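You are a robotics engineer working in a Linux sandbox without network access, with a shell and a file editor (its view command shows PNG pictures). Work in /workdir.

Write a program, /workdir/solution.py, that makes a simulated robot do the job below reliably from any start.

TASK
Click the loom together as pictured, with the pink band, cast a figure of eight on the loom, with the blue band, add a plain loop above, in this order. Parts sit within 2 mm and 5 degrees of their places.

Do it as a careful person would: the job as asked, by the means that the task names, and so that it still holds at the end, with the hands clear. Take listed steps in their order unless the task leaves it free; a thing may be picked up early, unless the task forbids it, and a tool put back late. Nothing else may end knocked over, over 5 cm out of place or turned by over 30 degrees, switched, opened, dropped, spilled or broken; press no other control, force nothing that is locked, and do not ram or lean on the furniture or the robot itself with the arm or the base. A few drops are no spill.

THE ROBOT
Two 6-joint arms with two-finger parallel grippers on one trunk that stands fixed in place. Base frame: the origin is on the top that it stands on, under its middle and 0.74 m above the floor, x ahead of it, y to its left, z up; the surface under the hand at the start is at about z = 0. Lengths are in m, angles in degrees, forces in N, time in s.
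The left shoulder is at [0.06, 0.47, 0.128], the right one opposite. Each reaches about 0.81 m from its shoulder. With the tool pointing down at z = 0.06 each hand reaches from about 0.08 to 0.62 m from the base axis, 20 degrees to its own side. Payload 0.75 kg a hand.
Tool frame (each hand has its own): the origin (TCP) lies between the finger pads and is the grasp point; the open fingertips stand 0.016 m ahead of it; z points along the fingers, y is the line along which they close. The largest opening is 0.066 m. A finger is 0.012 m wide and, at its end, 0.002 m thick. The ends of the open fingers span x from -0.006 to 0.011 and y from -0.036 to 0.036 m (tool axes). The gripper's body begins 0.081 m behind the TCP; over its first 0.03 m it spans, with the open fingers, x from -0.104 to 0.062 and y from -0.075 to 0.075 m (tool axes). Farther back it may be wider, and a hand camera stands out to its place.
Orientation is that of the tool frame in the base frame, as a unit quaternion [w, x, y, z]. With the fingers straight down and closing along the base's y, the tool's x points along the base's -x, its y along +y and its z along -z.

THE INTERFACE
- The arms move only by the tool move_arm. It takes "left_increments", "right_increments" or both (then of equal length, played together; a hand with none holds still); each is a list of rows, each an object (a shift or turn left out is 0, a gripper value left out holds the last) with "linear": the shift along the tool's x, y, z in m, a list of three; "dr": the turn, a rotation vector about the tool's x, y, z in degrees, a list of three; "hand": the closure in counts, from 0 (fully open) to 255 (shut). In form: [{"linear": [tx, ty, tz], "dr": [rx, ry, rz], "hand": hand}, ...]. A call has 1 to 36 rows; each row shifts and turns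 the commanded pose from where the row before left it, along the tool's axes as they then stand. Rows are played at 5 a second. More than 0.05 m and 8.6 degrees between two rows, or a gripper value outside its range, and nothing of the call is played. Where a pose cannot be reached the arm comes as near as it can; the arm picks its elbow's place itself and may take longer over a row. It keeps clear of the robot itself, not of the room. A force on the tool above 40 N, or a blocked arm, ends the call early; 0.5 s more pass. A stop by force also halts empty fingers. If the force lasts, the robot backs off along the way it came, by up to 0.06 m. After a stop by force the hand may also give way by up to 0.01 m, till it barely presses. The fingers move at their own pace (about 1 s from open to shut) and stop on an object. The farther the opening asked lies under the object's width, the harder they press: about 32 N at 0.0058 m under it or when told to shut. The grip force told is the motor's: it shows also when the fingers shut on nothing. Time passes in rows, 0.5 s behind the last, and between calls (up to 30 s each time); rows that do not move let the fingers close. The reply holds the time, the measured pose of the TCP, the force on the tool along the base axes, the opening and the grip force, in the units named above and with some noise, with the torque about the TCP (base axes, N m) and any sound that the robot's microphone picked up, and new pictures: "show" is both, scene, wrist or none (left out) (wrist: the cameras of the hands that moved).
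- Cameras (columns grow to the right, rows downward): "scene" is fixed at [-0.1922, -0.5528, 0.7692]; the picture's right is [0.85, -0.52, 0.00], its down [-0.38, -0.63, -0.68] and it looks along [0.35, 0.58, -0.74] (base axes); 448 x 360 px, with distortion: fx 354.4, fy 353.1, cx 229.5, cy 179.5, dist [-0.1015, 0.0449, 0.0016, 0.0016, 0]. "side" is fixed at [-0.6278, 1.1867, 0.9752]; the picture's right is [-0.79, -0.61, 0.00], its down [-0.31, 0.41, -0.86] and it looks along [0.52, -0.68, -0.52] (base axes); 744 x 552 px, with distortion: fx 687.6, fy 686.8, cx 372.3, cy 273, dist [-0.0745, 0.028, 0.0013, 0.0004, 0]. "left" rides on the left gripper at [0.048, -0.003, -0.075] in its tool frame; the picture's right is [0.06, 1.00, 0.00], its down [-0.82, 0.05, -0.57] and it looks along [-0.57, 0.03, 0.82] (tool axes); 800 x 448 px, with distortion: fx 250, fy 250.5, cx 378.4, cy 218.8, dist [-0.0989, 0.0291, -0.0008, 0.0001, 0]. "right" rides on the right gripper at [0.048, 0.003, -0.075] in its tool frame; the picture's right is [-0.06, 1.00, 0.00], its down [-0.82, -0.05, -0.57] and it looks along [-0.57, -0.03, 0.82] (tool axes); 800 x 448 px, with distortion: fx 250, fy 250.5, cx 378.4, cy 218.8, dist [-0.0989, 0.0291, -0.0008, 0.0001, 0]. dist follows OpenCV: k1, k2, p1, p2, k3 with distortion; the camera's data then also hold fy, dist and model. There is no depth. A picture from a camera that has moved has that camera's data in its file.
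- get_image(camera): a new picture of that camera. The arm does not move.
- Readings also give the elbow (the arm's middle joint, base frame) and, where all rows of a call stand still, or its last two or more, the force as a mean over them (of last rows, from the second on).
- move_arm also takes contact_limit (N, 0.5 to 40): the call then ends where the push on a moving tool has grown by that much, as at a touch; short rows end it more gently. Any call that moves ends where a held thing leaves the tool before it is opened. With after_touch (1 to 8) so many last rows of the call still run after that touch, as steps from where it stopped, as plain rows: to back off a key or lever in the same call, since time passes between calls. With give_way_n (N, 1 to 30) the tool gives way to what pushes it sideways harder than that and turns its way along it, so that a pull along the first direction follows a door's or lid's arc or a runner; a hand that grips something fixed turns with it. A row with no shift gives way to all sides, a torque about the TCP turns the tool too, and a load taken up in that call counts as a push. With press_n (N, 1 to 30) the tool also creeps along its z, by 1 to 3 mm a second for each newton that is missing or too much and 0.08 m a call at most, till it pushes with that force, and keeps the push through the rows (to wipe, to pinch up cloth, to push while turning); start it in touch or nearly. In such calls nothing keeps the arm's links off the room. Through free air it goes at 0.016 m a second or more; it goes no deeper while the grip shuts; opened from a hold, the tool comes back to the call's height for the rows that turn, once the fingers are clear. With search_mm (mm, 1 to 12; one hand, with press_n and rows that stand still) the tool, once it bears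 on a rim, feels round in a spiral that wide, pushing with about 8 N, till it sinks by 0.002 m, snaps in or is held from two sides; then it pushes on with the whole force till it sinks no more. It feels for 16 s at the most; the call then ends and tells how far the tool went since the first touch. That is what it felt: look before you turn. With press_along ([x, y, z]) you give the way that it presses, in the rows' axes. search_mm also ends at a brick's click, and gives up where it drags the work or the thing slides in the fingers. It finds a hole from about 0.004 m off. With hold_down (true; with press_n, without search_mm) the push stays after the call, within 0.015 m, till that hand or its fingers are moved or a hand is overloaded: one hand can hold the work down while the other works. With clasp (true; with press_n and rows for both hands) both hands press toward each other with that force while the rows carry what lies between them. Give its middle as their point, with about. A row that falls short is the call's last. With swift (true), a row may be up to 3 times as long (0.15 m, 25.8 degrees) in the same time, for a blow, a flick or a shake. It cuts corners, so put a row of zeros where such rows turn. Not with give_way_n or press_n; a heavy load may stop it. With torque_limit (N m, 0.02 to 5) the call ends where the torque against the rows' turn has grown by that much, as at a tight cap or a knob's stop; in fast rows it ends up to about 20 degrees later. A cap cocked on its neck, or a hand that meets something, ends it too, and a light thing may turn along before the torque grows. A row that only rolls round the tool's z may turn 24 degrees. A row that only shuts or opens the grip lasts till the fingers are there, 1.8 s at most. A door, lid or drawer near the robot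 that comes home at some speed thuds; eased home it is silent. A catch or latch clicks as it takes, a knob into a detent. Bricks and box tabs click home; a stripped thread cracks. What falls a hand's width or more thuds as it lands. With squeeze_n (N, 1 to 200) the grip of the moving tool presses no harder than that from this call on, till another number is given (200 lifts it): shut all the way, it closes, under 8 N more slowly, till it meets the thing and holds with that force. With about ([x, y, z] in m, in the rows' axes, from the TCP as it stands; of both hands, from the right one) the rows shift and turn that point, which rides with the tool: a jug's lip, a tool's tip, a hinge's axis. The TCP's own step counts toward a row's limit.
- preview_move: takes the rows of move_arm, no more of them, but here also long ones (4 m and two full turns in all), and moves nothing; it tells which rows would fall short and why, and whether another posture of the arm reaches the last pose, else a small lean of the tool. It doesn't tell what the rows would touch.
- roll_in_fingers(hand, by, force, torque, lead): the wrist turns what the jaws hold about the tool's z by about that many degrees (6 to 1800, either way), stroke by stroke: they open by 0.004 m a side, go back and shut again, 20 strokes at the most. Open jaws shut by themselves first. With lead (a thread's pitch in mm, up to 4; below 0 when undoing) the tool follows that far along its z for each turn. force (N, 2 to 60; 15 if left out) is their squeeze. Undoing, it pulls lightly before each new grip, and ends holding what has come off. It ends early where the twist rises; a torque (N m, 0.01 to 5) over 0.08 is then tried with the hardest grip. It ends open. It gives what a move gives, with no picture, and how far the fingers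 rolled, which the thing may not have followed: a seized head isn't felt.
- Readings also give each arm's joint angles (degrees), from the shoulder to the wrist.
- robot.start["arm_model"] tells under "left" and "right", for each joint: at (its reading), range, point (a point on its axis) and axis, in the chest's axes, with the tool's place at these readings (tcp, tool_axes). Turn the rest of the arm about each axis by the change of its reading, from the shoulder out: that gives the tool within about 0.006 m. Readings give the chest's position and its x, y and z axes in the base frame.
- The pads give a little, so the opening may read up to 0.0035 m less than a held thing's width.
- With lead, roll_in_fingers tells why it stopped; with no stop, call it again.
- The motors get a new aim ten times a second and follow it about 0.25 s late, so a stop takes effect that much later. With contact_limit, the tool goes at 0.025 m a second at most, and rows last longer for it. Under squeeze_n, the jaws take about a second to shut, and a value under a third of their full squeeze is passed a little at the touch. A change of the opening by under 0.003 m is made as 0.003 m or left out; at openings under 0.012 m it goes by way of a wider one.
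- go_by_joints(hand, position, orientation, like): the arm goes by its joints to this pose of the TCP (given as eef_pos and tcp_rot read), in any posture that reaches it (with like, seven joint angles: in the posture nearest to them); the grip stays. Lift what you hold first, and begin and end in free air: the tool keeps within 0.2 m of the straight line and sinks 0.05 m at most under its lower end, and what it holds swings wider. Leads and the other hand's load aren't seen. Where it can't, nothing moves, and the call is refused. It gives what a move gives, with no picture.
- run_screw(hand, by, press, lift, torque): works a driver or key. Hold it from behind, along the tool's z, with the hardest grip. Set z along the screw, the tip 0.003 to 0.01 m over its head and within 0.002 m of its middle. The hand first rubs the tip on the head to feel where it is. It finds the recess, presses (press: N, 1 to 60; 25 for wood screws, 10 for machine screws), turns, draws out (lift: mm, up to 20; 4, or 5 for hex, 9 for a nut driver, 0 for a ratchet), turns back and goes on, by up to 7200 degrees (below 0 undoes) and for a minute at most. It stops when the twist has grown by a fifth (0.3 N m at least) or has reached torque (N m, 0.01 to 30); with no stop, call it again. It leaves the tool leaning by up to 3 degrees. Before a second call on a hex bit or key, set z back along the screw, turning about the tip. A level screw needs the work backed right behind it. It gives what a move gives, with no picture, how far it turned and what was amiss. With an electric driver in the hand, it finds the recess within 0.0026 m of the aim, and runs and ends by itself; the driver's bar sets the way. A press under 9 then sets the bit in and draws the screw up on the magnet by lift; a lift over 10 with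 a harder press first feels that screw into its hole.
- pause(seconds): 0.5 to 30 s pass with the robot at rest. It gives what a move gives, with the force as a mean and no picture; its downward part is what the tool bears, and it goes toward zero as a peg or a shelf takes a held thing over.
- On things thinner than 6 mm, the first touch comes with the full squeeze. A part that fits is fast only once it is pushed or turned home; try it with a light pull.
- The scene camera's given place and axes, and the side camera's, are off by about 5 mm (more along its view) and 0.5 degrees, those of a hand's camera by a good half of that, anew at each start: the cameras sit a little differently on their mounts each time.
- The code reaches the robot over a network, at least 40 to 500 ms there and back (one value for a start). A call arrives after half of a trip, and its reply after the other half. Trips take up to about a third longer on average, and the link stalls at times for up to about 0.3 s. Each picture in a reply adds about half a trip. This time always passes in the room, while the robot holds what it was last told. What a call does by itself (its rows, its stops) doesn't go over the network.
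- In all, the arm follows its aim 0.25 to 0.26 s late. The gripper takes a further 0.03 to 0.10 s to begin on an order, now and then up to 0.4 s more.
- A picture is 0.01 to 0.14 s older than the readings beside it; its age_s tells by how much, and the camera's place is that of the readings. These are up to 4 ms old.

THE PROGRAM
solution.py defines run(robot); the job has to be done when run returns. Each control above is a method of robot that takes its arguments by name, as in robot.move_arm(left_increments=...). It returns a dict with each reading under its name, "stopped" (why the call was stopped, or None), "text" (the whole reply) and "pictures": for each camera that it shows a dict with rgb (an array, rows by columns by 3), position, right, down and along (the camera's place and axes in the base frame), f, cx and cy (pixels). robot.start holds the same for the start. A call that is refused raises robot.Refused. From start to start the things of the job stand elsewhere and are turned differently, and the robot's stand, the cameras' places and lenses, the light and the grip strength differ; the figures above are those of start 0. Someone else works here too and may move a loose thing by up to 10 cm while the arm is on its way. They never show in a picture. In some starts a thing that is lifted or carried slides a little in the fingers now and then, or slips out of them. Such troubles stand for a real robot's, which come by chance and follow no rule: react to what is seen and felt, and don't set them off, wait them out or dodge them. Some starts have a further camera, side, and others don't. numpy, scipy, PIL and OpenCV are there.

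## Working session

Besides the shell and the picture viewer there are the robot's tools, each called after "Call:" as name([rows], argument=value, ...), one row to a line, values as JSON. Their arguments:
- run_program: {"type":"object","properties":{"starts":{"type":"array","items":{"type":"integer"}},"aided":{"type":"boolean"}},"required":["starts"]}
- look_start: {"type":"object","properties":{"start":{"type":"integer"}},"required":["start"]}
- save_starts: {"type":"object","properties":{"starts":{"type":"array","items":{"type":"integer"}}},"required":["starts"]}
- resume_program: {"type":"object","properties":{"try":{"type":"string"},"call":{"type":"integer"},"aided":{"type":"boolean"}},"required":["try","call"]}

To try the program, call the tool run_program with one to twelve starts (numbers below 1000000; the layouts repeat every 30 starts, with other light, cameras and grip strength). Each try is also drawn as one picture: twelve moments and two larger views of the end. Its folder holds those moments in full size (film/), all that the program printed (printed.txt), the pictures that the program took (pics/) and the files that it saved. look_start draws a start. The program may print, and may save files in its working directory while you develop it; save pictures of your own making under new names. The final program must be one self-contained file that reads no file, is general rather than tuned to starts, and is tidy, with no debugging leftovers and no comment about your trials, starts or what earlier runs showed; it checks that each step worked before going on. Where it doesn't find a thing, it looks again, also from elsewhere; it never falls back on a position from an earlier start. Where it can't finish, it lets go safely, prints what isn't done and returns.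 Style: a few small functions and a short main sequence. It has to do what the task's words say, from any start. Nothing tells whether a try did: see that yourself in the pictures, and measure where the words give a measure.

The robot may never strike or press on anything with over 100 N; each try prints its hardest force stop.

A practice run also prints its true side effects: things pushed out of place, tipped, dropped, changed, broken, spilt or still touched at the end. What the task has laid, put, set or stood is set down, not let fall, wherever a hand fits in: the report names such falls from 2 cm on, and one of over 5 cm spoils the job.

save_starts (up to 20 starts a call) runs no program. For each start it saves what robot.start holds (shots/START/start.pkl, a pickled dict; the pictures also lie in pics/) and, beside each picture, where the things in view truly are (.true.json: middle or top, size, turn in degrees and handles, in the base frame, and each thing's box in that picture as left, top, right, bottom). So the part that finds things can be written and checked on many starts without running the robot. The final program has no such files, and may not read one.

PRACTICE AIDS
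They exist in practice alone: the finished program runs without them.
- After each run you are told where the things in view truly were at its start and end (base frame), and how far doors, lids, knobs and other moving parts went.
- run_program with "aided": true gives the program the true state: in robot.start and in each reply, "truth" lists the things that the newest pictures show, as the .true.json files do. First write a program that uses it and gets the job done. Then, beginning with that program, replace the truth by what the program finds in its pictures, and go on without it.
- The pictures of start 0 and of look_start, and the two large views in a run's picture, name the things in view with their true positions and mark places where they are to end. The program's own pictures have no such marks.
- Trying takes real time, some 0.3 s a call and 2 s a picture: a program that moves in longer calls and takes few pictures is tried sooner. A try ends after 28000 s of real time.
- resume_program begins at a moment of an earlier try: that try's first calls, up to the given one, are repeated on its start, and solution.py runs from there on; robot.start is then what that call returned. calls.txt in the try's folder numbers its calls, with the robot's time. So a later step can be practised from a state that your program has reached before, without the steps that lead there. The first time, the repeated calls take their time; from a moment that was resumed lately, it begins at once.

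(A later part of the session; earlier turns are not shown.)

```bash
cd /workdir && cat src/25_parts.py
```

```text
# ---------------------------------------------------------------- the parts as they look

def mirrored(corners):
    """Corners (mm) and their mirror images in x and y."""
    return np.concatenate([np.array(corners, float) * [x, y, 1] for x in (-1, 1) for y in (-1, 1)]) * MM


def circle(x, radius, z, count=12):
    angles = np.linspace(0, 2 * np.pi, count, endpoint=False)
    return np.c_[x + radius * np.cos(angles), radius * np.sin(angles), np.full(count, z)] * MM


# A cross piece as convex solids: tabs, floor, box, side walls and studs.
STUD = 16.2
CROSS_SOLIDS = ([mirrored([(x, y, z) for x, y in corners for z in (0, top)])
                 for corners, top in (([(21.35, 2.7), (18.6, 4.5)], 0.7), ([(14.2, 4.5), (10.6, 7)], 0.7), ([(8.3, 7)], 8.85))]
                + [mirrored([(10.6, 0.7, 0), (10.6, 0.7, 8.85)]) + [0, y * MM, 0] for y in (-6.3, 6.3)]
                + [np.r_[circle(x, 2.9, 0.7), circle(x, 2.9, 4.9), circle(x, 1.55, 7.4)] for x in (-STUD, STUD)])


def silhouette(view, pose, solids):
    """Points on the visible outline of a union of convex solids, with tangents and outward sides."""
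    outlines = [solid[cv2.convexHull(np.float32(view.project(solid, pose)), returnPoints=False)[:, 0]]
                for solid in solids]
    hulls = [np.float32(view.project(corners, pose)) for corners in outlines]
    rows = []
    for corners, own in zip(outlines, hulls):
        for a, b in zip(corners, np.roll(corners, -1, 0)):
            count = int(norm(b - a) / (0.7 * MM)) + 1
            points = a + (np.arange(count)[:, None] + 0.5) / count * (b - a)
            rows += [(point, (b - a) / norm(b - a), (point - corners.mean(0)) / MM)
                     for point, pixel in zip(points, view.project(points, pose))
                     if all(cv2.pointPolygonTest(hull, pixel, True) < 0.05 for hull in hulls if hull is not own)]
    rows = np.array(rows)
    return rows[sample(view.free, view.project(rows[:, 0], pose)[None])[0] > 0.99].transpose(1, 0, 2)


def purple(colours):
    """How purple colours are: about 0.4 to 1 on a cross piece and 0 beside it."""
    red, green, blue = np.moveaxis(colours, -1, 0)
    return (np.minimum(red, blue) - green) / (colours.max(-1) + 10)


def fit_cross(view, guess, doubt, reaches=(16, 8, 4, 2, 2)):
    """A cross piece's pose from its outline, or None."""
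    def judge(colours):
        red, green, blue = np.moveaxis(colours, -1, 0)
        return ((red + blue) / 2 - green) / 60, purple(colours) > 0.2, purple(colours) < 0.12

    camera, _, count = fit_camera(view, inv(guess) @ view.pose, np.eye(4), doubt, reaches,
                                  lambda pose: silhouette(view, pose, CROSS_SOLIDS), judge)
    view.count = count  #DBG
    return view.pose @ inv(camera) if count > 40 else None


def spot_crosses(view):
    """Rough poses of the cross pieces that a picture shows whole."""
    mask = np.uint8(purple(cv2.blur(view.rgb, (3, 3))) > 0.22)
    labels, count = ndimage.label(ndimage.binary_fill_holes(cv2.morphologyEx(mask, cv2.MORPH_CLOSE, np.ones((3, 3)))))
    inside = ndimage.binary_erosion(view.free, iterations=2)
    poses = []
    for label in range(1, count + 1):
        rows, columns = np.nonzero(labels == label)
        if 40 < len(rows) < 12000 and inside[rows, columns].all():
            spots = view.on_plane(np.c_[columns, rows], 4 * MM)[:, :2]
            spread, axes = np.linalg.eigh(np.cov(spots.T))
            if 8 * MM < np.sqrt(spread[1]) < 15 * MM and 2.5 * MM < np.sqrt(spread[0]) < 8 * MM:
                poses.append(flat(*spots.mean(0), np.degrees(np.arctan2(axes[1, 1], axes[0, 1]))))
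    return poses


# A peg bar as upright cylinders (mm): place along it, radius, bottom and top.
PEGS, PEG_TOP, BORE = np.arange(-50, 51, 20), 23.0, 3.0
BAR_CYLINDERS = np.array([(x, 4.4, 1.5 * (abs(x) == 30), 8.5) for x in range(-50, 51, 10)]
                         + [(x, *size) for x in PEGS for size in ((2.6, 8.5, 21), (3.3, 21, PEG_TOP))])
ON_ITS_SIDE = shift(0, 11.5 * MM, 4.5 * MM) @ turn('x', 92)


def bar_edges(eye):
    """Points and tangents of the edges that a bar shows to an eye in its frame; those seen through it are left out."""
    rows = []
    for x, radius, bottom, top in BAR_CYLINDERS:
        rims = [(radius, bottom), (radius, top)] + [(BORE, bottom), (BORE, top)] * (x not in PEGS)
        rows += [(point, np.cross([0, 0, 1], point - [x * MM, 0, 0])) for size, z in rims for point in circle(x, size, z, 32)
                 if z < 20 or point[0] / MM < x + 1]
        across = np.cross([0, 0, 1], eye - [x * MM, 0, 0])
        rows += [(np.array([x, 0, z]) * MM + side * radius * MM * across / norm(across), [0, 0, MM])
                 for side in (-1, 1) for z in np.arange(bottom + 0.5, top, 0.8)]
    points, tangents = np.transpose(rows, (1, 0, 2))
    rays = points[:, None] / MM + np.arange(0.5, 30)[:, None] * ((eye - points) / norm(eye - points, axis=1)[:, None])[:, None]
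    seen = np.ones(len(points), bool)
    for x, radius, bottom, top in BAR_CYLINDERS:
        off = np.hypot(rays[..., 0] - x, rays[..., 1])
        seen &= ~((off < radius - 0.1) & (off > (BORE + 0.1) * (x not in PEGS)) & (rays[..., 2] > bottom) & (rays[..., 2] < top)).any(1)
    return points[seen], tangents[seen]


def fit_bar(view, guess, doubt):
    """The pose near a guess at which a bar's edges lie best on the picture's, and how much they stand out."""
    light = np.log(view.rgb.mean(-1) + 8)
    points, tangents = bar_edges(inv(guess)[:3] @ view.pose[:, 3])
    pixels = view.project(carry(guess, points))
    seen = sample(cv2.erode(view.free, np.ones((5, 5))), pixels[None])[0] > 0.99
    if seen.sum() < 150:
        return guess, 0.0
    points, pixels = points[seen], pixels[seen]
    along = view.project(carry(guess, points + 0.05 * tangents[seen])) - pixels
    normals = along[:, ::-1] * [1, -1] / norm(along, axis=1, keepdims=True)
    smooth = cv2.GaussianBlur(light, (0, 0), 0.6)
    slopes = np.dstack(np.gradient(smooth)[::-1])

    def contrast(step):
        found = sample(slopes, view.project(carry(guess @ nudge(step), points))[None])[0]
        return np.sqrt(np.minimum(abs((found * normals).sum(1)), 0.08) / 0.08).mean()

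    def cost(x):
        return 0.004 * x @ x - contrast(x * doubt)

    doubt = np.asarray(doubt, float)
    starts = np.random.default_rng(0).normal(size=(150, 6)) * (doubt > 0.2)
    best = min((minimize(cost, x, method='Nelder-Mead', options={'initial_simplex': x + 0.3 * np.eye(7, 6, -1), 'fatol': 1e-4, 'xatol': 0.02})
                for x in sorted([np.zeros(6), *starts], key=cost)[:3]), key=lambda fit: fit.fun)
    step = best.x * doubt
    beside = np.mean([contrast(step + aside) for aside in ([5, 0, 0, 0, 0, 0], [-5, 0, 0, 0, 0, 0])])
    return guess @ nudge(step), contrast(step) - beside


def sparkle(view):
    """Fine detail, which gives a clear bar away on the plain table."""
    grey = cv2.GaussianBlur(view.rgb.mean(-1), (0, 0), 0.7)
    plain = np.float32(cv2.medianBlur(np.uint8(grey), 7))
    detail = abs(grey - plain)
    return cv2.GaussianBlur(np.clip(20 * (detail - 2 * np.median(detail) - 0.5) / (plain + 20), 0, 1), (0, 0), 1)


def spot_combs(detail, known, step):
    """Cells, yaws and scores of comb shapes in a map of fine detail; known marks the cells that count."""
    ticks = np.arange(-0.066, 0.0661, step) / MM
    best, yaws = np.zeros(detail.shape), np.zeros(detail.shape)
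    for yaw in range(0, 360, 4):
        along, across, _ = np.moveaxis(carry(turn('z', -yaw), np.dstack([*np.meshgrid(ticks, ticks, indexing='ij'), 0 * ticks[None].repeat(len(ticks), 0)])), -1, 0)
        barrels = (abs(along) < 54.5) & (abs(across - 7) < 4.5)
        pegs = (abs(along) < 54.5) & (abs(along % 20 - 10) < 3.3) & (abs(across + 5) < 7)
        around = (abs(along) < 63) & (abs(across) < 18) & ~ndimage.binary_dilation(barrels | pegs)
        barrels, pegs, around = (cv2.filter2D(np.float32(detail * known), -1, np.float32(mask / mask.sum()))
                                 for mask in (barrels, pegs, around))
        score = np.sqrt(np.maximum(barrels - around, 0) * np.maximum(pegs - around, 0))
        yaws[score > best] = yaw
        best = np.maximum(best, score)
    peaks = np.argwhere((best == ndimage.maximum_filter(best, int(0.03 / step))) & (best > 0.02))
    return sorted(((best[i, j], (i, j), yaws[i, j]) for i, j in peaks), reverse=True)
```

```bash
cd /workdir && cat src/30_arm.py
```

```text
# ---------------------------------------------------------------- arms

SHOULDER = np.array([0.06, 0.47, 0.128])
UPPER_ARM = np.array([0.05955, 0.0, 0.3])
FOREARM, HAND = 0.3, 0.2
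JOINT_LOW = np.array([-170, -100, 16, -170, 8, -171])
JOINT_HIGH = np.array([170, 66, 174, 170, 121, 171])
SLACK = np.array([0.12, 0.95, 0.45, 0.12, 0.18, 0.2])
STIFFNESS = np.array([4, 6, 6, 1.5, 2.7, 1])
STILL = np.array([0.025, 0.03, 0.03, 0.05, 0.05, 0.1])
FULL_OPEN = 0.066
TIP = np.array([2.5, 0.0, 15.3]) * MM

# Outermost points of the hand behind the fingers (tool axes, mm).
HAND_HULL = np.array([[x, y, z] for x in (-25, 25) for y in (-75, 0, 75) for z in (-81, -111)]
                     + [[x, y, z] for x, z in ((-104, -100), (-80, -88), (-100, -135)) for y in (-23, 23)]
                     + [[x, y, z] for x, z in ((62, -75), (48, -66)) for y in (-10, 10)]
                     + [[x, y, z] for x in (-35, 35) for y in (-35, 35) for z in (-150, -225)]) * MM
# The same with the fingers and whatever they may hold.
LOADED_HULL = np.r_[HAND_HULL, np.array([[x, y, 25] for x in (-55, 0, 55) for y in (-55, 0, 55)]) * MM]


class Arm:
    """One arm: its calibrated kinematics, and motion that makes up for its joints' friction."""

    def __init__(self, robot, side):
        self.robot, self.side, self.sign = robot, side, 1 if side == 'left' else -1
        self.shoulder = SHOULDER * [1, self.sign, 1]
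        self.offsets = np.zeros(6)
        self.stand = self.tweak = np.eye(4)
        self.table_tint = np.zeros(2)
        self.read(robot.start)
        self.aim, self.driven = self.joints.copy(), np.zeros(6, bool)
        picture = robot.start['pictures'][side]
        camera = shift(*picture['position'])
        camera[:3, :3] = Rotation.from_matrix(np.c_[picture['right'], picture['down'], picture['along']]).as_matrix()
        self.mount = inv(self.forward(self.joints)) @ camera

    def forward(self, q):
        s = self.sign
        return (shift(*self.shoulder) @ turn('z', -s * q[0]) @ turn('y', q[1]) @ shift(*UPPER_ARM)
                @ turn('y', q[2] - 90) @ shift(FOREARM) @ turn('x', -s * q[3]) @ turn('y', q[4])
                @ shift(HAND) @ turn('x', -s * q[5]) @ turn('y', 90))

    def backward(self, pose):
        """Joint angles for a tool pose, elbow up; they are NaN out of reach."""
        x, y, z = pose[:3, 3] - HAND * pose[:3, 2] - self.shoulder
        out, upper = np.hypot(x, y), norm(UPPER_ARM)
        cosine = (upper ** 2 + out ** 2 + z ** 2 - FOREARM ** 2) / (2 * upper * np.hypot(out, z))
        if abs(cosine) > 1:
            return np.full(6, np.nan)
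        rise = np.arctan2(z, out) + np.arccos(cosine)
        swing, lean, dip = np.degrees([np.arctan2(y, x), np.arctan2(UPPER_ARM[2], UPPER_ARM[0]) - rise,
                                       np.arctan2(upper * np.sin(rise) - z, out - upper * np.cos(rise))])
        wrist = (turn('z', swing) @ turn('y', dip)).T @ pose @ turn('y', -90)
        roll, bend, spin = np.degrees([np.arctan2(wrist[1, 0], -wrist[2, 0]), np.arccos(np.clip(wrist[0, 0], -1, 1)),
                                       np.arctan2(wrist[0, 1], wrist[0, 2])])
        return np.array([-self.sign * swing, lean, 90 + dip - lean, -self.sign * roll, bend, -self.sign * spin])

    def read(self, reply):
        self.reply = reply
        pose = shift(*reply[self.side + '_eef_pos'])
        pose[:3, :3] = Rotation.from_quat(np.roll(reply[self.side + '_tcp_rot'], -1)).as_matrix()
        self.joints = self.backward(pose)
        self.width = reply[self.side + '_width']
        self.force = np.array(reply.get(self.side + '_mean force', reply[self.side + '_wrist_force']))

    @property
    def pose(self):
        """Where the tool truly is."""
        return self.pose_at(self.joints)

    def pose_at(self, joints):
        return self.tweak @ self.stand @ self.forward(joints + self.offsets)

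    def solve(self, pose):
        """The joint readings at which the tool truly has this pose."""
        joints = self.backward(inv(self.tweak @ self.stand) @ pose) - self.offsets
        joints[5] = wrap(joints[5])
        return joints

    def reaches(self, pose, margin=0.0):
        joints = self.solve(pose)
        return bool(((joints > JOINT_LOW + margin) & (joints < JOINT_HIGH - margin)).all())

    def elbow(self, joints):
        """The corner of the upper arm, which swings out behind the shoulder when the hand comes near."""
        return carry(shift(*self.shoulder) @ turn('z', -self.sign * joints[0]) @ turn('y', joints[1]), UPPER_ARM * [0, 0, 1])

    def line_to(self, goal, stride=0.03, swing=7.0):
        """Joint angles along a straight way to the goal that starts and ends gently."""
        start, last = self.pose, self.solve(goal)
        axis = np.cross(start[:3, 2], goal[:3, 2])
        lean = axis / (norm(axis) + 1e-12) * np.degrees(np.arctan2(norm(axis), start[:3, 2] @ goal[:3, 2]))
        lean = np.r_[0, 0, 0, lean @ start[:3, :3]]
        spin = yaw_of(inv(start @ nudge(lean)) @ goal)

        def way(shares):
            joints = np.array([self.solve(shift(*t * (goal - start)[:3, 3]) @ start @ nudge(t * lean)
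                                          @ turn('z', t * spin)) for t in shares])
            joints[:, 5] = np.unwrap(np.r_[self.joints[5], joints[:, 5]], period=360)[1:]
            return joints

        if np.isnan(way(np.linspace(0, 1, 9))).any():
            raise Trouble('a place is out of reach')
        spin += self.sign * (way(np.linspace(0, 1, 9))[-1, 5] - last[5])
        count = int(np.ceil(max(norm((goal - start)[:3, 3]) / stride, np.hypot(norm(lean), spin) / swing)))
        joints = way(eased(count))
        if not ((joints > JOINT_LOW - 3) & (joints < JOINT_HIGH + 3)).all():
            raise Trouble('a way is out of reach')
        return joints

    def play(self, rows, **options):
        """Send rows to the arm, in as many calls as they need."""
        for first in range(0, len(rows), 36):
            extra = options if first + 36 >= len(rows) else {}
            self.read(self.robot.move_arm(**{self.side + '_increments': rows[first:first + 36]}, **extra))
            if self.reply['stopped']:
                self.aim = self.joints.copy()
                raise Trouble('the %s arm was stopped' % self.side)
        return self.reply

    def rows_to(self, aim):
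        """Rows that take the motors' aim to these joint angles."""
        step = step_between(self.forward(self.aim), self.forward(aim))
        self.aim = aim
        return rows_for(step, int(np.ceil(max(norm(step[:3]) / 48, norm(step[3:]) / 8.4, 1))))

    def may_go(self, stops):
        """Whether the robot lets the arm go through these joint angles, with their slack, past its own body."""
        stops = [self.aim, *stops] + [stops[-1] + SLACK * [0, lean, 1, 0, 0, 0] for lean in (-1, 1)]
        poses = [self.forward(a + share * (b - a)) for a, b in zip(stops, stops[1:]) for share in (0, 0.25, 0.5, 0.75)]
        rows = [rows_for(step_between(a, b), 1)[0] for a, b in zip(poses, poses[1:] + [self.forward(stops[-1])])]
        return 'fall short' not in self.robot.preview_move(**{self.side + '_increments': rows})['text']

    def follow(self, way, opening=None, rest=0, touching=False):
        """Go through joint angles, each joint's aim leading by the slack that its friction leaves."""
        rows, reached, sense = [], self.joints.copy(), np.zeros(6)
        idle = np.where(self.driven, self.joints, self.aim)
        for joints in way:
            moving = abs(joints - reached) > STILL
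            sense = np.where(moving, np.sign(joints - reached), sense)
            reached = np.where(moving, joints, reached)
            rows += self.rows_to(np.where(sense == 0, idle, reached + sense * SLACK))
        if opening is not None:
            rows[0]['hand'] = counts_for(opening)
        self.driven = sense != 0
        before = self.joints  #DBG
        self.play(rows + [{}] * rest)
        TRACE.append((self.side, before, self.aim, self.joints, sense, self.reply['stopped'], len(rows)))  #DBG
        if not touching:
            self.aim = self.joints + np.clip(self.aim - self.joints, -SLACK, SLACK)

    def move(self, goal, stride=0.03, **options):
        self.follow(self.line_to(goal, stride), **options)

    def slope(self):
        """How the tool steps (base axes; mm and degrees) for a degree of each joint."""
        steps = [step_between(self.pose, self.pose_at(self.joints + 0.1 * joint)) / 0.1 for joint in np.eye(6)]
        return np.kron(np.eye(2), self.pose[:3, :3]) @ np.transpose(steps)

    def correction(self, goal, least):
        """The joint steps to a goal near by; shoulder and elbow rest if theirs is under least."""
        miss = np.kron(np.eye(2), self.pose[:3, :3]) @ step_between(self.pose, goal)
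        slope = self.slope()
        for joint in (1, 2):
            slope[:, joint] *= abs(np.linalg.lstsq(slope, miss, rcond=1e-4)[0][joint]) > least[joint - 1]
        return np.linalg.lstsq(slope, miss, rcond=1e-4)[0]

    def settle(self, goal, across=0.6, upright=1.0, tries=8):
        """Correct until the tool is within so many mm of the goal, level and in height."""
        for _ in range(tries):
            miss = (self.pose - goal)[:3, 3] / MM
            TRACE.append(('settle', _, miss, step_between(goal, self.pose)[3:]))  #DBG
            if norm(miss[:2]) < across and abs(miss[2]) < upright and norm(step_between(goal, self.pose)[3:]) < 1.2:
                return True
            self.follow([self.joints + self.correction(goal, (0.3, 0.12))], rest=1)
        return False

    def swung_to(self, height):
        """The joint angles with which the shoulder alone brings the tool to this height."""
        joints = self.joints.copy()
        for _ in range(2):
            joints[1] += (height - self.pose_at(joints)[2, 3]) / MM / self.slope()[2, 1]
        return joints

    def land(self, goal, across, depth=0.0):
        """Come down onto a goal from just over it, and on by some depth, unless the tool touches something before.

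        The shoulder lowers the tool only while the other joints keep it within so many mm of its line.
        """
        for count in range(20):
            height = (self.pose - goal)[2, 3]
            if height < 0.6 * MM - depth or self.force[2] > 4:
                break
            landing = self.pose_at(self.swung_to(goal[2, 3]))
            miss = step_between(goal, landing)
            TRACE.append(('land', count, miss, height / MM, self.force))  #DBG
            steps = self.correction(self.pose @ inv(landing) @ goal, (0, 0.2))
            if height < 0.6 * MM or norm(miss * [1, 1, 1, 0.3, 0.3, 0.6]) < across * (1 + count / 10) + height / MM / 4:
                steps = self.swung_to(self.pose[2, 3] - min(height + depth, max(height / 2, 2.5 * MM))) - self.joints
            elif height / MM - steps[1] * self.slope()[2, 1] > 1.5:
                steps[1] = 0
            self.follow([self.joints + steps], rest=1, touching=height < 3 * MM)

    def push(self, force):
        """Bring the force on the tool toward one that is straight up and this strong; tells whether something snapped."""
        torques = np.degrees(self.slope()[:3].T * MM) @ ([0, 0, force] - self.force)
        text = self.play(self.rows_to(self.aim - torques / STIFFNESS) + [{}] * 3)['text']
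        return 'snap' in text or 'click' in text

    def relax(self):
        self.play(self.rows_to(self.joints.copy()) + [{}])

    def grip(self, opening, squeeze=200):
        self.play([{'hand': counts_for(opening)}] + [{}] * 2, squeeze_n=squeeze)

    def look(self, rest=1):
        """A picture from this hand's camera, once the arm has come to rest."""
        view = View(self, self.play([{}] * rest, show='wrist')['pictures'][self.side])
        note_view(view)  #DBG
        return view


def rows_for(step, count):
    return [{'linear': ((nudge(step * k / count)[:3, :3].T @ step[:3]) * MM / count).tolist(),
             'dr': (step[3:] / count).tolist()} for k in range(count)]


def finger_points(opening):
    """Points on the outside of both fingers, from their ends up."""
    return np.array([[x, side * (opening / MM / 2 + inner + 0.4 * up * inner), TIP[2] / MM - up]
                     for up in (0, 5, 10, 17, 25, 35, 50) for x in (-1.5 - 0.36 * up, 2.5, 6.5 + 0.21 * up)
                     for side in (-1, 1) for inner in (0, 1)]) * MM


def eased(count):
    """Shares of a way of so many full steps that starts and ends gently."""
    speeds = np.r_[0.5, np.ones(count), 0.5] if count > 1 else np.ones(1)
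    return np.cumsum(speeds) / speeds.sum()


def way_through(stops):
    """Joint angles in small steps through these stops."""
    lengths = np.r_[0, np.cumsum((abs(np.diff(stops, axis=0)) / [4, 4, 5, 7, 7, 7]).max(1) + 1e-6)]
    shares = eased(int(np.ceil(lengths[-1]))) * lengths[-1]
    return np.transpose([np.interp(shares, lengths, angles) for angles in np.transpose(stops)])


def counts_for(opening):
    return int(np.clip(round(255 * (1 - opening / FULL_OPEN)), 0, 255))
```

```bash
cd /workdir && cat src/40_scene.py
```

```text
# ---------------------------------------------------------------- the table

MAP_STEP = 0.002
MAP_X, MAP_Y = np.arange(-0.24, 0.6, MAP_STEP), np.arange(-0.7, 0.7, MAP_STEP)
MAP = np.stack(np.meshgrid(MAP_X, MAP_Y, [0.0], indexing='ij'), -1)[:, :, 0]
# The robot's own feet, shoulders and mast, as upright cylinders: x, y to both sides, radius, height.
FIXTURES = [(0.06, 0.47, 0.105, 0.04), (-0.08, 0.47, 0.09, 0.09), (0.06, 0.47, 0.06, 0.2),
            (0.0, 0.0, 0.057, 0.085), (-0.025, 0.0, 0.03, 1.0), (-0.065, 0.0, 0.03, 1.0), (-0.105, 0.0, 0.03, 1.0)]
STAND = 0.11
# The board and the band stand, as boxes: how far ahead of the board's middle, half sizes, height.
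FITTINGS = [(0, (0.043, 0.141), 0.011), (0, (0.012, 0.163), 0.006), (0, (0.025, 0.101), 0.017),
            (STAND, (0.014, 0.052), 0.014), (STAND, (0.013, 0.073), 0.006), (STAND, (0.003, 0.036), 0.025)]
PARK, HUB = (0.27, 0.47, 0.24), (0.24, 0.25, 0.18)
SURVEY = [(0.3, 0.4, -15), (0.3, 0.14, -15), (0.24, 0.3, 0), (0.2, 0.14, 0), (0.08, 0.2, 0), (-0.03, 0.22, 10)]


def mapped(views, measure, height=0.0, cells=MAP):
    """For each cell of the table map, the mean of measure(view) over the views that show it, the nearest first."""
    total, weights = np.zeros(cells.shape[:2]), np.full(cells.shape[:2], 1e-9)
    for view in views:
        pixels = view.project(cells + [0, 0, height])
        weight = sample(view.free, pixels) / norm(cells - view.pose[:3, 3], axis=-1) ** 4
        total += weight * sample(np.float32(measure(view)), pixels)
        weights += weight
    return total / weights


def shows_table(view):
    colours = cv2.blur(view.rgb, (3, 3))
    blue, magenta = view.tints(colours)
    return (abs(blue) < 0.075) & (abs(magenta) < 0.05) & (colours.mean(-1) > 60)


def shows_board(view):
    colours = cv2.blur(view.rgb, (3, 3))
    blue, magenta = view.tints(colours)
    return (blue > 0.3) & (abs(magenta) < 0.15) & (colours.mean(-1) > 55)


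def on_map(values, points):
    return ndimage.map_coordinates(values, ((points[:, :2] - MAP[0, 0, :2]) / MAP_STEP).T, order=0, mode='nearest')


def raise_box(heights, pose, half, top):
    """Enter a box with these half sizes, round a pose, in a map of heights."""
    corners = carry(pose, [[x * half[0], y * half[1], 0] for x, y in ((-1, -1), (-1, 1), (1, 1), (1, -1))])
    cells = (corners[:, 1::-1] - MAP[0, 0, 1::-1]) / MAP_STEP
    box = cv2.fillConvexPoly(np.zeros(heights.shape, np.uint8), np.int32(cells.round()), 1) > 0
    heights[box] = np.maximum(heights[box], top)


class Scene:
    """What is known of the table: the board's pose, bare places and how high things stand."""

    def __init__(self, robot):
        self.robot = robot
        self.arms = [Arm(robot, 'left'), Arm(robot, 'right')]
        self.board = None
        self.fixed = self.heights = np.zeros(MAP.shape[:2])
        self.table = np.zeros(MAP.shape[:2], bool)
        self.loose, self.seated = [], []
        self.sides = -0.63, 0.63

    def raised(self, arm, pose, height):
        """Joint angles for this pose lifted to a height, and drawn toward the shoulder as far as that needs."""
        inward = (arm.shoulder - pose[:3, 3]) * [1, 1, 0]
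        inward *= np.sign(norm(inward) - 0.3) / norm(inward)
        poses = (shift(*inward * back + [0, 0, max(height - pose[2, 3], 0)]) @ pose for back in np.arange(0, 0.2, 0.01))
        return arm.solve(next((lifted for lifted in poses if arm.reaches(lifted)), pose))

    def travel(self, arm, goal, **options):
        """Take the hand through free air, by the lowest way that clears everything."""
        if not arm.reaches(goal, -1):
            raise Trouble('a place is out of reach')
        ends = arm.joints, arm.solve(goal)
        hub = arm.solve(shift(*np.array(HUB) * [1, arm.sign, 1]) @ DOWN)
        hub[5] = (ends[0][5] + ends[1][5]) / 2
        ways = [way_through(ends)] + [way_through([ends[0], self.raised(arm, arm.pose, height), *middle,
                                                   self.raised(arm, goal, height), ends[1]])
                                      for middle in ([], [hub]) for height in (0.09, 0.13, 0.18)]

        def room(way):
            return np.array([self.clearance(arm, joints, LOADED_HULL) for joints in way])

        def cramp(way):
            return np.maximum(min(0.03, room(ends).min()) - room(way), 0).sum().round(2)

        arm.follow(min(ways, key=cramp), **options)

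    def park(self, arm):
        arm.tweak = np.eye(4)
        self.travel(arm, shift(*np.array(PARK) * [1, arm.sign, 1]) @ DOWN)

    def make_way(self, arm):
        other = self.arms[arm.sign > 0]
        if norm(other.pose[:3, 3] - np.array(PARK) * [1, other.sign, 1]) > 0.03:
            self.park(other)

    def survey(self, arm):
        """Pictures of this arm's half of the table."""
        views = []
        for x, y, tilt in SURVEY:
            self.travel(arm, flat(x, y * arm.sign, 0, 0.21) @ turn('y', tilt) @ DOWN, opening=FULL_OPEN)
            views.append(arm.look())
        return views

    def map_heights(self, views):
        """Whatever large hides the table ahead is taken to rise like a leaning card."""
        bare = mapped(views, shows_table) > 0.7
        hidden = ndimage.binary_opening(~bare & (MAP[..., 0] > self.board[0, 3] + 0.125), np.ones((24, 40)))
        beyond_foot = np.cumsum(np.maximum.accumulate(hidden), 0) * MAP_STEP
        self.fixed = ndimage.maximum_filter(np.minimum(2 * beyond_foot + 0.012 * (beyond_foot > 0), 0.27), (5, 13))
        self.table = ndimage.minimum_filter(ndimage.maximum_filter(bare, 21), 21)
        self.sides = MAP_Y[bare[(MAP_X > 0.15) & (MAP_X < 0.4)].mean(0) > 0.3][[0, -1]]
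        for ahead, half, top in FITTINGS:
            raise_box(self.fixed, self.board @ shift(ahead), half, top)
        for x, y, radius, top in FIXTURES:
            self.fixed[np.hypot(MAP[..., 0] - x, abs(MAP[..., 1]) - y) < radius] = top
        self.map_parts()

    def map_parts(self, without=None):
        self.heights = self.fixed.copy()
        for part in self.loose + self.seated:
            if part is not without:
                raise_box(self.heights, *part.box(part.pose))

    def height_at(self, points):
        return on_map(self.heights, points)

    def clearance(self, arm, joints, hull=HAND_HULL):
        """By how much the hand clears everything on the table, and the elbow the table's sides."""
        points, elbow = carry(arm.pose_at(joints), hull), arm.elbow(joints)[1]
        return min((points[:, 2] - self.height_at(points)).min(), elbow - self.sides[0] - 0.01, self.sides[1] - elbow - 0.01)

    def allows(self, arm, pose, room=0.012, margin=2.0):
        return arm.reaches(pose, margin) and self.clearance(arm, arm.solve(pose)) > room

    def permits(self, arm, poses):
        """Whether the robot's own guard lets the tool take these poses, one after the other."""
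        near = poses[-1][:3, 3]
        if norm((near - arm.shoulder)[:2]) > 0.24 and norm(near[:2]) > 0.2:
            return True
        hub = arm.solve(shift(*np.array(HUB) * [1, arm.sign, 1]) @ DOWN)
        return arm.may_go([hub, self.raised(arm, poses[0], 0.13)] + [arm.solve(pose) for pose in poses])

    def find_board(self, views):
        """A first guess of the board's pose: the blue-grey patch of its size."""
        blue = mapped(views, shows_board, BOARD_TOP) > 0.4
        labels, count = ndimage.label(ndimage.binary_opening(ndimage.binary_closing(blue, iterations=4), iterations=6))
        guesses = []
        for label in range(1, count + 1):
            centre, size, angle = cv2.minAreaRect(np.float32(MAP[labels == label][:, :2] / MM))
            miss = norm(np.sort(size) * MM - 2 * BOARD_HALF)
            guesses.append((miss, *np.array(centre) * MM, wrap(2 * (angle + 90 * (size[0] > size[1]))) / 2))
        if not guesses or min(guesses)[0] > 0.12:
            return None
        return flat(*min(guesses)[1:])

    def board_views(self, arm, count=8):
        """Pictures of the board from postures that differ as much as they can."""
        poses = [self.board @ flat(0, aside * arm.sign, yaw, height) @ turn('y', tilt) @ DOWN @ shift(-back)
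                 for aside in (0.03, 0.1, 0.17, 0.24) for yaw in range(0, 360, 45)
                 for tilt, height, back in ((0, 0.07, 0.02), (0, 0.13, 0.03), (30, 0.09, 0.03), (-20, 0.09, 0.0))]
        poses = [pose for pose in poses if self.allows(arm, pose, 0.04, 6)]
        rim = carry(self.board, [[x * BOARD_HALF[0], y * BOARD_HALF[1], 0] for x in (-1, 1) for y in (-1, -0.5, 0, 0.5, 1)])
        view = arm.look()
        free = view.free
        poses = [pose for pose in poses if sample(free, view.project(rim, pose @ arm.mount)[None]).sum() > 6.5]
        joints = np.array([arm.solve(pose) for pose in poses]).reshape(-1, 6)
        if len(poses) < 4:
            raise Trouble('the board cannot be seen from enough sides')
        chosen = [int(abs(joints[:, 5]).argmin())]
        while len(chosen) < min(count, len(poses)):
            apart = norm((joints[:, None] - joints[chosen]) * [2, 1, 1, 1, 1, 0.4], axis=-1)
            chosen.append(int(apart.min(1).argmax()))
        views = []
        for index in sorted(chosen, key=lambda i: joints[i, 5]):
            self.travel(arm, poses[index])
            views.append(arm.look())
        return views

    def calibrate(self, views):
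        """Fit joint offsets, camera mounts and the board's pose to pictures of the board and of the fingers."""
        mounts, board = [arm.mount for arm in self.arms], self.board
        doubt = np.r_[np.tile([2.5] * 6 + [2, 3, 4, 0.3, 0.3, 0.3] + [4, 2, 0.7, 0.2, 0.25, 0.01], 2), 30, 30, 10]

        def adopt(x):
            for arm, mount, part in zip(self.arms, mounts, (x[:18], x[18:36])):
                arm.offsets, arm.mount = part[:6], mount @ nudge(part[6:12])
                arm.stand = shift(*arm.shoulder) @ nudge(part[12:]) @ shift(*-arm.shoulder)
            self.board = board @ nudge([x[36], x[37], 0, 0, 0, x[38]])

        def camera(view):
            return inv(self.board) @ view.arm.pose_at(view.joints) @ view.arm.mount

        def weigh(information, noise):
            return np.linalg.cholesky(inv(inv(information + 1e-6 * np.eye(6)) + np.diag(np.square(noise)))).T

        def misses(x):
            adopt(x)
            return np.concatenate([x / doubt] + [weight @ step_between(seen, view.arm.mount if own else camera(view))
                                                 for view, own, seen, weight in sights])

        fingers = []
        for view in views:
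            seen, information, count = fit_fingers(view, view.arm.mount)
            if count > 50:
                fingers.append((view, True, seen, weigh(information, [0.6] * 3 + [0.1] * 3)))
        x = np.zeros(39)
        for spread, reaches in ((15, (60, 35, 20, 10, 5, 3)), (5, (20, 10, 5, 3)), (2, (8, 4, 3))):
            sights = list(fingers)
            for view in views:
                seen, information, count = fit_board(view, camera(view), [spread] * 3 + [spread / 3] * 3, reaches)
                if count > 60:
                    sights.append((view, False, seen, weigh(information, [0.3] * 3 + [0.09] * 3)))
            fit = least_squares(misses, x, loss='soft_l1', max_nfev=12, diff_step=None, x_scale=doubt)
            x = fit.x
            adopt(x)
            cost = fit.cost  #DBG
        for view in views:
            view.pose = self.board @ camera(view)
        note_calibration(self, sights, views); print('calib', len(fingers), len(sights) - len(fingers), round(cost))  #DBG

    def prepare(self):
        """Look the table over and calibrate both arms; gives the pictures."""
        views = []
        for arm in self.arms:
            self.park(arm)
        for arm in self.arms:
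            own = self.survey(arm)
            arm.table_tint = np.median(np.concatenate(
                [np.reshape([tint[:150:4, 200:600:4] for tint in view.tints()], (2, -1)) for view in own], 1), 1)
            views += own
            self.park(arm)
        self.board = self.find_board(views)
        if self.board is None:
            raise Trouble('the loom board was not found')
        self.map_heights(views)
        for arm in self.arms:
            views += self.board_views(arm)
            self.park(arm)
        self.calibrate(views)
        self.map_heights(views)
        return views
```

```bash
cd /workdir && cat src/50_handling.py; cat dev/m8.py dev/m11.py dev/hooks.py
```

```text
# ---------------------------------------------------------------- the parts as they are handled

# The tool's pose on a part, the opening to come with, the width to expect and the squeeze.
Grip = namedtuple('Grip', 'pose opening width squeeze')


def reach_down(lean, yaw):
    """The tool's pose round the lowest point of its fingertips, leaning about the line along which they close."""
    corner = TIP + np.array([(lean != 0) + 4.5 * np.sign(lean), 0, 0]) * MM
    return turn('z', yaw) @ turn('y', -lean) @ DOWN @ shift(*-corner)


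class Cross:
    """A cross piece; its frame is in the middle of its underside, x along it."""

    name = 'cross piece'
    home_grips = [Grip(shift(z=5.5 * MM) @ reach_down(0, yaw), 0.026, 0.013, 200) for yaw in (0, 180)]
    spare_grips = [Grip(shift(z=1.5 * MM) @ reach_down(lean, yaw + way), opening, width, 15)
                   for lean in (0, 30, -30) for way, opening, width in ((0, 0.024, 0.013), (90, 0.05, 0.039)) for yaw in (0, 180)]
    rests = [np.eye(4)]
    lead_in = 3 * MM

    def __init__(self, pose):
        self.pose = pose

    def box(self, pose):
        return pose, (0.022, 0.008), pose[2, 3] + 0.009

    def grips(self, pose):
        return self.home_grips + self.spare_grips

    def fit(self, view, guess, doubt):
        return fit_cross(view, guess, doubt)


class Bar:
    """A peg bar; its frame is in the middle of its underside, x along it and z along the pegs."""

    name = 'peg bar'
    home_grips = [Grip(shift(z=2 * MM) @ reach_down(0, yaw), 0.022, 0.008, 200) for yaw in (0, 180)]
    # Round two neighbouring pegs, with the fingers' lowest point on the table as the bar lies.
    peg_grips = [Grip(inv(ON_ITS_SIDE) @ shift(along * MM, -4.5 * MM, 0.5 * MM) @ reach_down(lean, yaw), 0.034, 0.025, 15)
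                 for along in (0, -20, 20, -40, 40) for lean, yaw in ((47, 90), (-42, -90), (0, 90), (0, -90))]
    rests = [np.eye(4), ON_ITS_SIDE]
    lead_in = 6.5 * MM

    def __init__(self, pose):
        self.pose = pose

    def box(self, pose):
        middle = flat(*carry(pose, [0, 0, PEG_TOP / 2 * MM])[:2], yaw_of(pose))
        return middle, (0.055, 0.005 if upright(pose) else 0.012), pose[2, 3] + (0.023 if upright(pose) else 0.005)

    def grips(self, pose):
        return self.home_grips if upright(pose) else self.peg_grips

    def fit(self, view, guess, doubt):
        pose, contrast = fit_bar(view, guess, doubt)
        view.count = contrast  #DBG
        return pose if contrast > 0.055 else None


def upright(pose):
    return pose[2, 2] > 0.7


def find_parts(scene, views):
    """Enter the loose parts that these pictures show."""
    scene.loose = []
    scene.map_parts()
    sightings = [(view, pose) for view in views for pose in spot_crosses(view)]
    for view, pose in sorted(sightings, key=lambda sighting: norm((sighting[0].pose - sighting[1])[:3, 3])):
        if scene.height_at(pose[None, :3, 3])[0] < 0.012 and all(
                norm((pose - part.pose)[:2, 3]) > 0.014 for part in scene.loose):
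            pose = fit_cross(view, pose, resting(pose, 4, 8), (6, 3, 2))
            scene.loose += [Cross(pose)] * (pose is not None)
    scene.map_parts()
    open_table = scene.table & ~ndimage.binary_dilation(scene.heights > 0)
    bars = []
    for score, cell, yaw in spot_combs(mapped(views, sparkle, 4.5 * MM), open_table, MAP_STEP):
        pose = flat(*MAP[cell][:2], yaw)
        if score > 0.1 and all((abs(step_between(bar, pose)[:2]) > [100, 16]).any() for bar in bars):
            bars.append(pose)
    scene.loose += [Bar(pose @ ON_ITS_SIDE) for pose in bars[:4]]
    scene.map_parts()


# ---------------------------------------------------------------- planning

def over(tool):
    """The pose from which a part is looked at before it is gripped."""
    return shift(z=0.03) @ tool @ shift(-0.01)


def can_hold(scene, arm, grip, pose, margin=2.0):
    """Whether the hand fits round a part at this pose, and can come and go."""
    tool = pose @ grip.pose
    if not all(scene.allows(arm, place, margin=margin) for place in (tool, over(tool))):
        return False
    fingers = carry(tool, finger_points(grip.opening))
    return bool((scene.height_at(fingers) <= np.maximum(fingers[:, 2], 0)).all())


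def holds(scene, part, pose, margin=2.0):
    return ((arm, grip) for grip in part.grips(pose) for arm in scene.arms if can_hold(scene, arm, grip, pose, margin))


def free_places(scene, part, rest):
    """Poses in which the part could rest on the open table, those near the board and between the arms first."""
    room = ndimage.distance_transform_edt(scene.table & (scene.heights == 0)) * MAP_STEP
    spots = MAP[::8, ::8][(room > 0.016)[::8, ::8] & (norm(MAP[::8, ::8], axis=-1) > 0.1)]
    spots = spots[np.argsort(norm(spots - scene.board[:3, 3] * [1, 0, 0], axis=1))][:400]
    for x, y, _ in spots:
        for yaw in range(0, 360, 30):
            middle, half, _ = part.box(flat(x, y, yaw) @ rest)
            if on_map(room, carry(middle, np.linspace(-1, 1, 9)[:, None] * [half[0], 0, 0])).min() > half[1] + 0.008:
                yield flat(x, y, yaw) @ rest


def plan(scene, part, seats):
    """How many moves take the part to one of these seats, and the first move's arm, grip and goal."""
    scene.map_parts(without=part)
    ends = [(arm, grip, seat) for seat in seats for grip in part.home_grips for arm in scene.arms
            if scene.allows(arm, seat @ grip.pose) and scene.allows(arm, over(seat @ grip.pose))]
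    ends.sort(key=lambda end: -ease(end[0], end[2] @ end[1].pose))

    def permitted(arm, grip, pose):
        return scene.permits(arm, [over(pose @ grip.pose), pose @ grip.pose])

    def moves(options, goals):
        return ((arm, grip, goal) for goal in goals for arm, grip in options if can_hold(scene, arm, grip, goal, 4))

    def finishes(pose, margin):
        return (end for end in ends if upright(pose) and can_hold(scene, *end[:2], pose, margin))

    for arm, grip, seat in finishes(part.pose, 2):
        if permitted(arm, grip, part.pose) and permitted(arm, grip, seat):
            return 1, (arm, grip, seat)
    first = list(islice((hold for hold in holds(scene, part, part.pose) if permitted(*hold, part.pose)), 4))
    stands = list(islice((place for place in free_places(scene, part, np.eye(4)) if any(finishes(place, 4))), 300))
    for move in moves(first, stands):
        if permitted(*move):
            return 2, move
    for rest in part.rests if first else []:
        for move in moves(first, free_places(scene, part, rest)):
            if any(moves(list(islice(holds(scene, part, move[2], 4), 4)), stands[::3])) and permitted(*move):
                return 3, move
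    raise Trouble('no way was found to bring a %s to its seat' % part.name)


def ease(arm, tool):
    """How comfortable a pose is: the arm not stretched and the wrist not wound up."""
    joints = arm.solve(tool)
    return min(joints[2], 70) - abs(joints[5]) / 30


# ---------------------------------------------------------------- handling

def resting(pose, across, spin):
    """The doubt about a part that rests on the table: it may only shift along it and spin."""
    up = abs(pose[2, :3]).round()
    return np.r_[across * (1 - up), spin * up] + 0.02


def rise(arm, height=0.03):
    goal = shift(z=height) @ arm.pose
    for _ in range(3):
        if arm.pose[2, 3] < goal[2, 3] - 0.005:
            arm.move(goal, stride=0.012)


def pick(scene, arm, part, grip):
    """Find the part again from close by, grip it and lift it; gives its pose in the tool's frame."""
    scene.travel(arm, over(part.pose @ grip.pose), opening=grip.opening)
    pose = part.fit(arm.look(), part.pose, resting(part.pose, 2, 3))
    print('  located', VIEWS[-1].name, VIEWS[-1].count, None if pose is None else step_between(part.pose, pose))  #DBG
    if pose is None:
        raise Trouble('a %s is not where it was' % part.name)
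    part.pose, tool = pose, pose @ grip.pose
    arm.move(shift(z=0.014) @ tool)
    arm.settle(shift(z=0.014) @ tool, 1.5, 3.0, 3)
    arm.move(shift(z=0.006) @ tool, stride=0.004, rest=1)
    arm.land(tool, 0.7)
    print('  down', step_between(tool, arm.pose), (arm.pose - tool)[2, 3] / MM, arm.force)  #DBG
    if arm.force[2] > 5:
        arm.relax()
    arm.grip(0, grip.squeeze)
    print('  gripped', arm.width, step_between(tool, arm.pose), arm.force)  #DBG
    if abs(arm.width - grip.width) > 0.003:
        raise Trouble('a %s was missed' % part.name)
    held = inv(arm.pose) @ pose
    held[1, 3] = inv(grip.pose)[1, 3]
    arm.look()  #DBG
    rise(arm, 0.025)
    return held


def let_go(arm, grip):
    arm.relax()
    arm.grip(grip.opening)
    rise(arm)


def put_down(scene, arm, part, grip, held, goal):
    tool = goal @ inv(held)
    scene.travel(arm, shift(z=0.025) @ tool)
    arm.look()  #DBG
    arm.move(shift(z=0.005) @ tool, stride=0.008, rest=1)
    arm.land(tool, 1.5, 2 * MM)
    print('  put', step_between(tool, arm.pose), arm.force)  #DBG
    arm.look()  #DBG
    part.pose = shift(*(arm.pose @ held - goal)[:2, 3]) @ goal
    let_go(arm, grip)
    arm.look()  #DBG


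def sight_board(scene, arm):
    """A picture, with the arm's calibration touched up so that it shows the board in its place."""
    view = arm.look()
    seen, _, count = fit_board(view, inv(scene.board) @ view.pose, [1.0] * 3 + [0.1] * 3, (8, 4, 3))
    if count > 60:
        arm.tweak = scene.board @ seen @ inv(view.pose) @ arm.tweak
        print('  tweak', count, (scene.board @ seen - view.pose)[:3, 3] / MM)  #DBG
        view.pose = scene.board @ seen
    return view


def click_in(scene, arm, part, grip, held, seat):
    """Line the part up with its seat and push it home."""
    scene.travel(arm, shift(z=0.03) @ seat @ inv(held))
    for x, y in ((0, 0), (0, 0), (0.8, 0), (-0.8, 0), (0, 0.7), (0, -0.7)):
        arm.move(shift(z=part.lead_in + 0.006) @ seat @ inv(held), stride=0.008)
        pose = part.fit(sight_board(scene, arm), arm.pose @ held, [2, 0.7, 0.6, 0.5, 1, 1.5])
        print('  in hand', VIEWS[-1].name, VIEWS[-1].count, None if pose is None else step_between(arm.pose @ held, pose))  #DBG
        if pose is None:
            raise Trouble('a %s was lost' % part.name)
        held = inv(arm.pose) @ pose
        scene.dbg = held, seat; checkpoint(scene, 'over seat'); n = len(TRACE)  #DBG
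        arm.land(seat @ shift(x * MM, y * MM, part.lead_in) @ inv(held), 0.4, part.lead_in)
        print('  landed', sum(t[0] == 'land' for t in TRACE[n:]), step_between(seat, arm.pose @ held), arm.force)  #DBG
        for force in range(7, 41, 3):
            snapped = arm.push(force)
            print('  push', force, step_between(seat, arm.pose @ held), arm.force)  #DBG
            if snapped or force > 12 and (arm.pose @ held - seat)[2, 3] > 3 * MM:
                break
        if snapped or force == 40:
            break
        arm.relax()
    let_go(arm, grip)
    pose = part.fit(sight_board(scene, arm), seat, [1, 1, 1, 0.5, 0.5, 1])
    print('  seated', snapped, VIEWS[-1].name, VIEWS[-1].count, None if pose is None else step_between(seat, pose))  #DBG
    if not snapped:
        raise Trouble('a %s did not snap in' % part.name)
    part.pose = seat
    scene.loose.remove(part)
    scene.seated.append(part)


def fill_seat(scene, kind, seat):
    """Bring the handiest part of a kind to a seat and click it in."""
    seats = [seat, seat @ turn('z', 180)]
    for _ in range(6):
        plans = []
        for part in scene.loose:
            if isinstance(part, kind):
                try:
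                    plans.append((*plan(scene, part, seats), part))
                except Trouble:
                    pass
        count, (arm, grip, goal), part = min(plans, key=lambda entry: entry[0])
        print(kind.name, count, arm.side, part.pose[:2, 3] / MM, '->', goal[:2, 3] / MM, np.round(yaw_of(goal)), 'tilt', np.round(np.degrees(np.arccos(-(part.pose @ grip.pose)[2, 2]))))  #DBG
        scene.map_parts(without=part)
        scene.make_way(arm)
        held = pick(scene, arm, part, grip)
        if count == 1:
            return click_in(scene, arm, part, grip, held, goal)
        put_down(scene, arm, part, grip, held, goal)
        checkpoint(scene, 'put down')  #DBG

SEAT_Z = 13.6
def look_again(scene):
    views = []
    for arm in scene.arms:
        scene.make_way(arm)
        views += scene.survey(arm)
    find_parts(scene, views)
    print([(p.name[0], p.pose[:2, 3] * 1e3) for p in scene.loose])
def run(robot):
    if STATE: sc = restore(robot); refix(sc)
    else:
        sc = Scene(robot); views = sc.prepare(); find_parts(sc, views[:12]); checkpoint(sc, 'prepared')
    print([(p.name[0], p.pose[:2, 3] * 1e3) for p in sc.loose])
    seats = [(Cross, flat(0, y * MM, 0, SEAT_Z * MM)) for y in (90, 30, -30, -90)] + [(Bar, flat(x * MM, y * MM, 90, SEAT_Z * MM)) for x in (STUD, -STUD) for y in (60, -60)]
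    for kind, seat in seats[len(sc.seated):]:
        for _ in range(2):
            try:
                fill_seat(sc, kind, sc.board @ seat); checkpoint(sc, 'seated'); break
            except Trouble as t:
                print('TROUBLE', t)
                if 'not where' not in str(t): return
                look_again(sc); checkpoint(sc, 'looked')
        else: return
def refix(sc):
    """old checkpoint: redo the fixtures"""
    sc.fixed[(MAP[..., 0] < 0.07) & (abs(MAP[..., 1]) < 0.1)] = 0
    for x, y, radius, top in FIXTURES: sc.fixed[np.hypot(MAP[..., 0] - x, abs(MAP[..., 1]) - y) < radius] = top
    sc.map_parts()

def run(robot):
    sc = restore(robot); sc.park(sc.arms[0]); arm = sc.arms[1]
    def hand(frame, x, y, z, tilt=0, spin=0): return frame @ shift(x * MM, y * MM, z * MM) @ turn('y', tilt) @ turn('z', 90 + spin) @ DOWN @ shift(*-TIP)
    def rep(n, frame): print(n, carry(inv(frame) @ arm.pose, TIP) / MM, arm.force, arm.width, arm.joints[3:].round(), VIEWS[-1].name)
    A = sc.board @ flat(0.0167, -0.09, -90, 0.0373)
    def go(x, y, z, spin=0, tilt=45, tol=1.0):
        t = hand(A, x, y, z, tilt, spin); arm.move(t, stride=0.005, rest=1); arm.settle(t, tol, tol, 4); arm.look(); rep((x, y, z), A)
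    for side, twist in ((1, 180), (-1, 0)):
        band = sc.board @ flat(STAND, 0.026 * side, 0, 0.0233)
        g = hand(band, 0, 0, -2.5)
        sc.travel(arm, shift(z=0.04) @ g, opening=0.014); arm.move(shift(z=0.015) @ g); arm.settle(shift(z=0.015) @ g, 1, 2, 4)
        arm.move(shift(z=0.006) @ g, stride=0.004, rest=1); arm.land(g, 0.7)
        arm.grip(0); arm.look(); rep('shut', band)
        rise(arm, 0.04)
        sc.travel(arm, hand(A, 3, 0, 30, 45)); arm.settle(hand(A, 3, 0, 30, 45), 1, 2, 4); sight_board(sc, arm); rep('above', A)
        checkpoint(sc, 'band over A')
        go(2, 0, 14); go(2, 0, 4); go(12, 0, 4)
        if twist:
            for s in (60, 120, 180): go(12, 0, 5, s * (1 if arm.solve(hand(A, 12, 0, 5, 45, 60))[5] > arm.solve(hand(A, 12, 0, 5, 45, 0))[5] else -1), tol=3)
        go(27, 0, 4, twist); go(27, 0, -3, twist); go(27, 0, -10 if twist else -6, twist)
        checkpoint(sc, 'behind B')
        arm.grip(0.004); arm.look(); rep('open', A)
        z = -10 if twist else -6
        go(31, 0, z + 1, twist, tol=3); go(38, 0, z + 6, twist, tol=3); go(38, 0, 30, twist, tol=3)
        sc.travel(arm, A @ shift(0.01, 0, 0.025) @ turn('z', 90) @ DOWN @ shift(-0.02), opening=0.04); arm.look()
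        checkpoint(sc, 'cast')

# ================= dev hooks
import pickle, time, copy, traceback, base64
np.set_printoptions(precision=2, suppress=True, linewidth=200)
TRACE = []; VIEWS = []; CALLS = []; EXTRA = {}; TRUTH = []
class Spy:
    def __init__(s, r): s.r = r; s.start = r.start; s.Refused = r.Refused; s.n = 0; s.pics = {}; s.t = 0
    def __getattr__(s, k):
        f = getattr(s.r, k)
        def g(**kw):
            o = f(**kw); s.n += 1; s.t = o.get('t', s.t)
            if 'truth' in o: s.truth = o['truth']; TRUTH.append((s.n, o['truth']))
            for c in o.get('pictures', {}): s.pics[c] = s.pics.get(c, 0) + 1
            CALLS.append((k, kw, {a: b for a, b in o.items() if a not in ('pictures',)}))
            if o.get('stopped') or 'sound' in o.get('text', '') or 'heard' in o.get('text', ''):
                print('   [call %d t=%s]' % (s.n, s.t), o.get('stopped'), [l for l in o['text'].split('\n') if 'sound' in l or 'heard' in l])
            return o
        return g
def note_view(v):
    v.name = '%s%d' % (v.arm.side[0], SPY.pics[v.arm.side]); v.call = SPY.n
    VIEWS.append(v)
    if len(VIEWS) > 60: VIEWS[-60].rgb = VIEWS[-60].rgb if getattr(VIEWS[-60], 'keep', 0) or len(VIEWS) < 100 else None
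def note_calibration(scene, sights, views):
    EXTRA['sights'] = [(v.name, own, seen, w) for v, own, seen, w in sights]
def arm_state(a): return {k: v for k, v in a.__dict__.items() if k not in ('robot', 'reply')}
def scene_state(sc): return dict(arms=[arm_state(a) for a in sc.arms], rest={k: v for k, v in sc.__dict__.items() if k not in ('robot', 'arms')})
def pack(st):
    r = st['rest']; r.pop('heights'); r['fixed'] = np.float16(r['fixed'])
    for k in ('loose', 'seated'): r[k] = [(type(p).__name__, p.__dict__) for p in r[k]]
    return st
def unpack(r):
    r['fixed'] = r['heights'] = np.float64(r['fixed'])
    for k in ('loose', 'seated'):
        L = []
        for n, d in r[k]:
            p = globals()[n].__new__(globals()[n]); p.__dict__.update(d); L.append(p)
        r[k] = L
    return r
def checkpoint(sc, name):
    print('  ck', name, SPY.n + BASE_CALL)
    pickle.dump(pack(scene_state(sc)), open('ck_%d.pkl' % (SPY.n + BASE_CALL), 'wb'))
def restore(robot):
    import zlib
    st = pickle.loads(zlib.decompress(base64.b64decode(STATE)))
    sc = Scene.__new__(Scene); sc.robot = robot; sc.__dict__.update(unpack(st['rest'])); sc.arms = []
    for d in st['arms']:
        a = Arm.__new__(Arm); a.__dict__.update(d); a.__dict__.setdefault('driven', np.ones(6, bool)); a.robot = robot; a.reply = robot.start; sc.arms.append(a)
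    sc.map_parts()
    return sc
_run = globals().get("run")
def run(robot):
    global SPY
    SPY = Spy(robot); t0 = time.process_time()
    try: _run(SPY)
    except BaseException: traceback.print_exc(file=__import__('sys').stdout); print('CRASH')
    vs = [dict({k: x for k, x in v.__dict__.items() if k not in ('rgb', 'arm', 'free', 'last') and not k.startswith('_')}, arm=arm_state(v.arm)) for v in VIEWS]
    pickle.dump(dict(trace=TRACE, views=vs, calls=CALLS, extra=EXTRA, truth=TRUTH), open('log.pkl', 'wb'))
    print('cpu %.0f' % (time.process_time() - t0))
```

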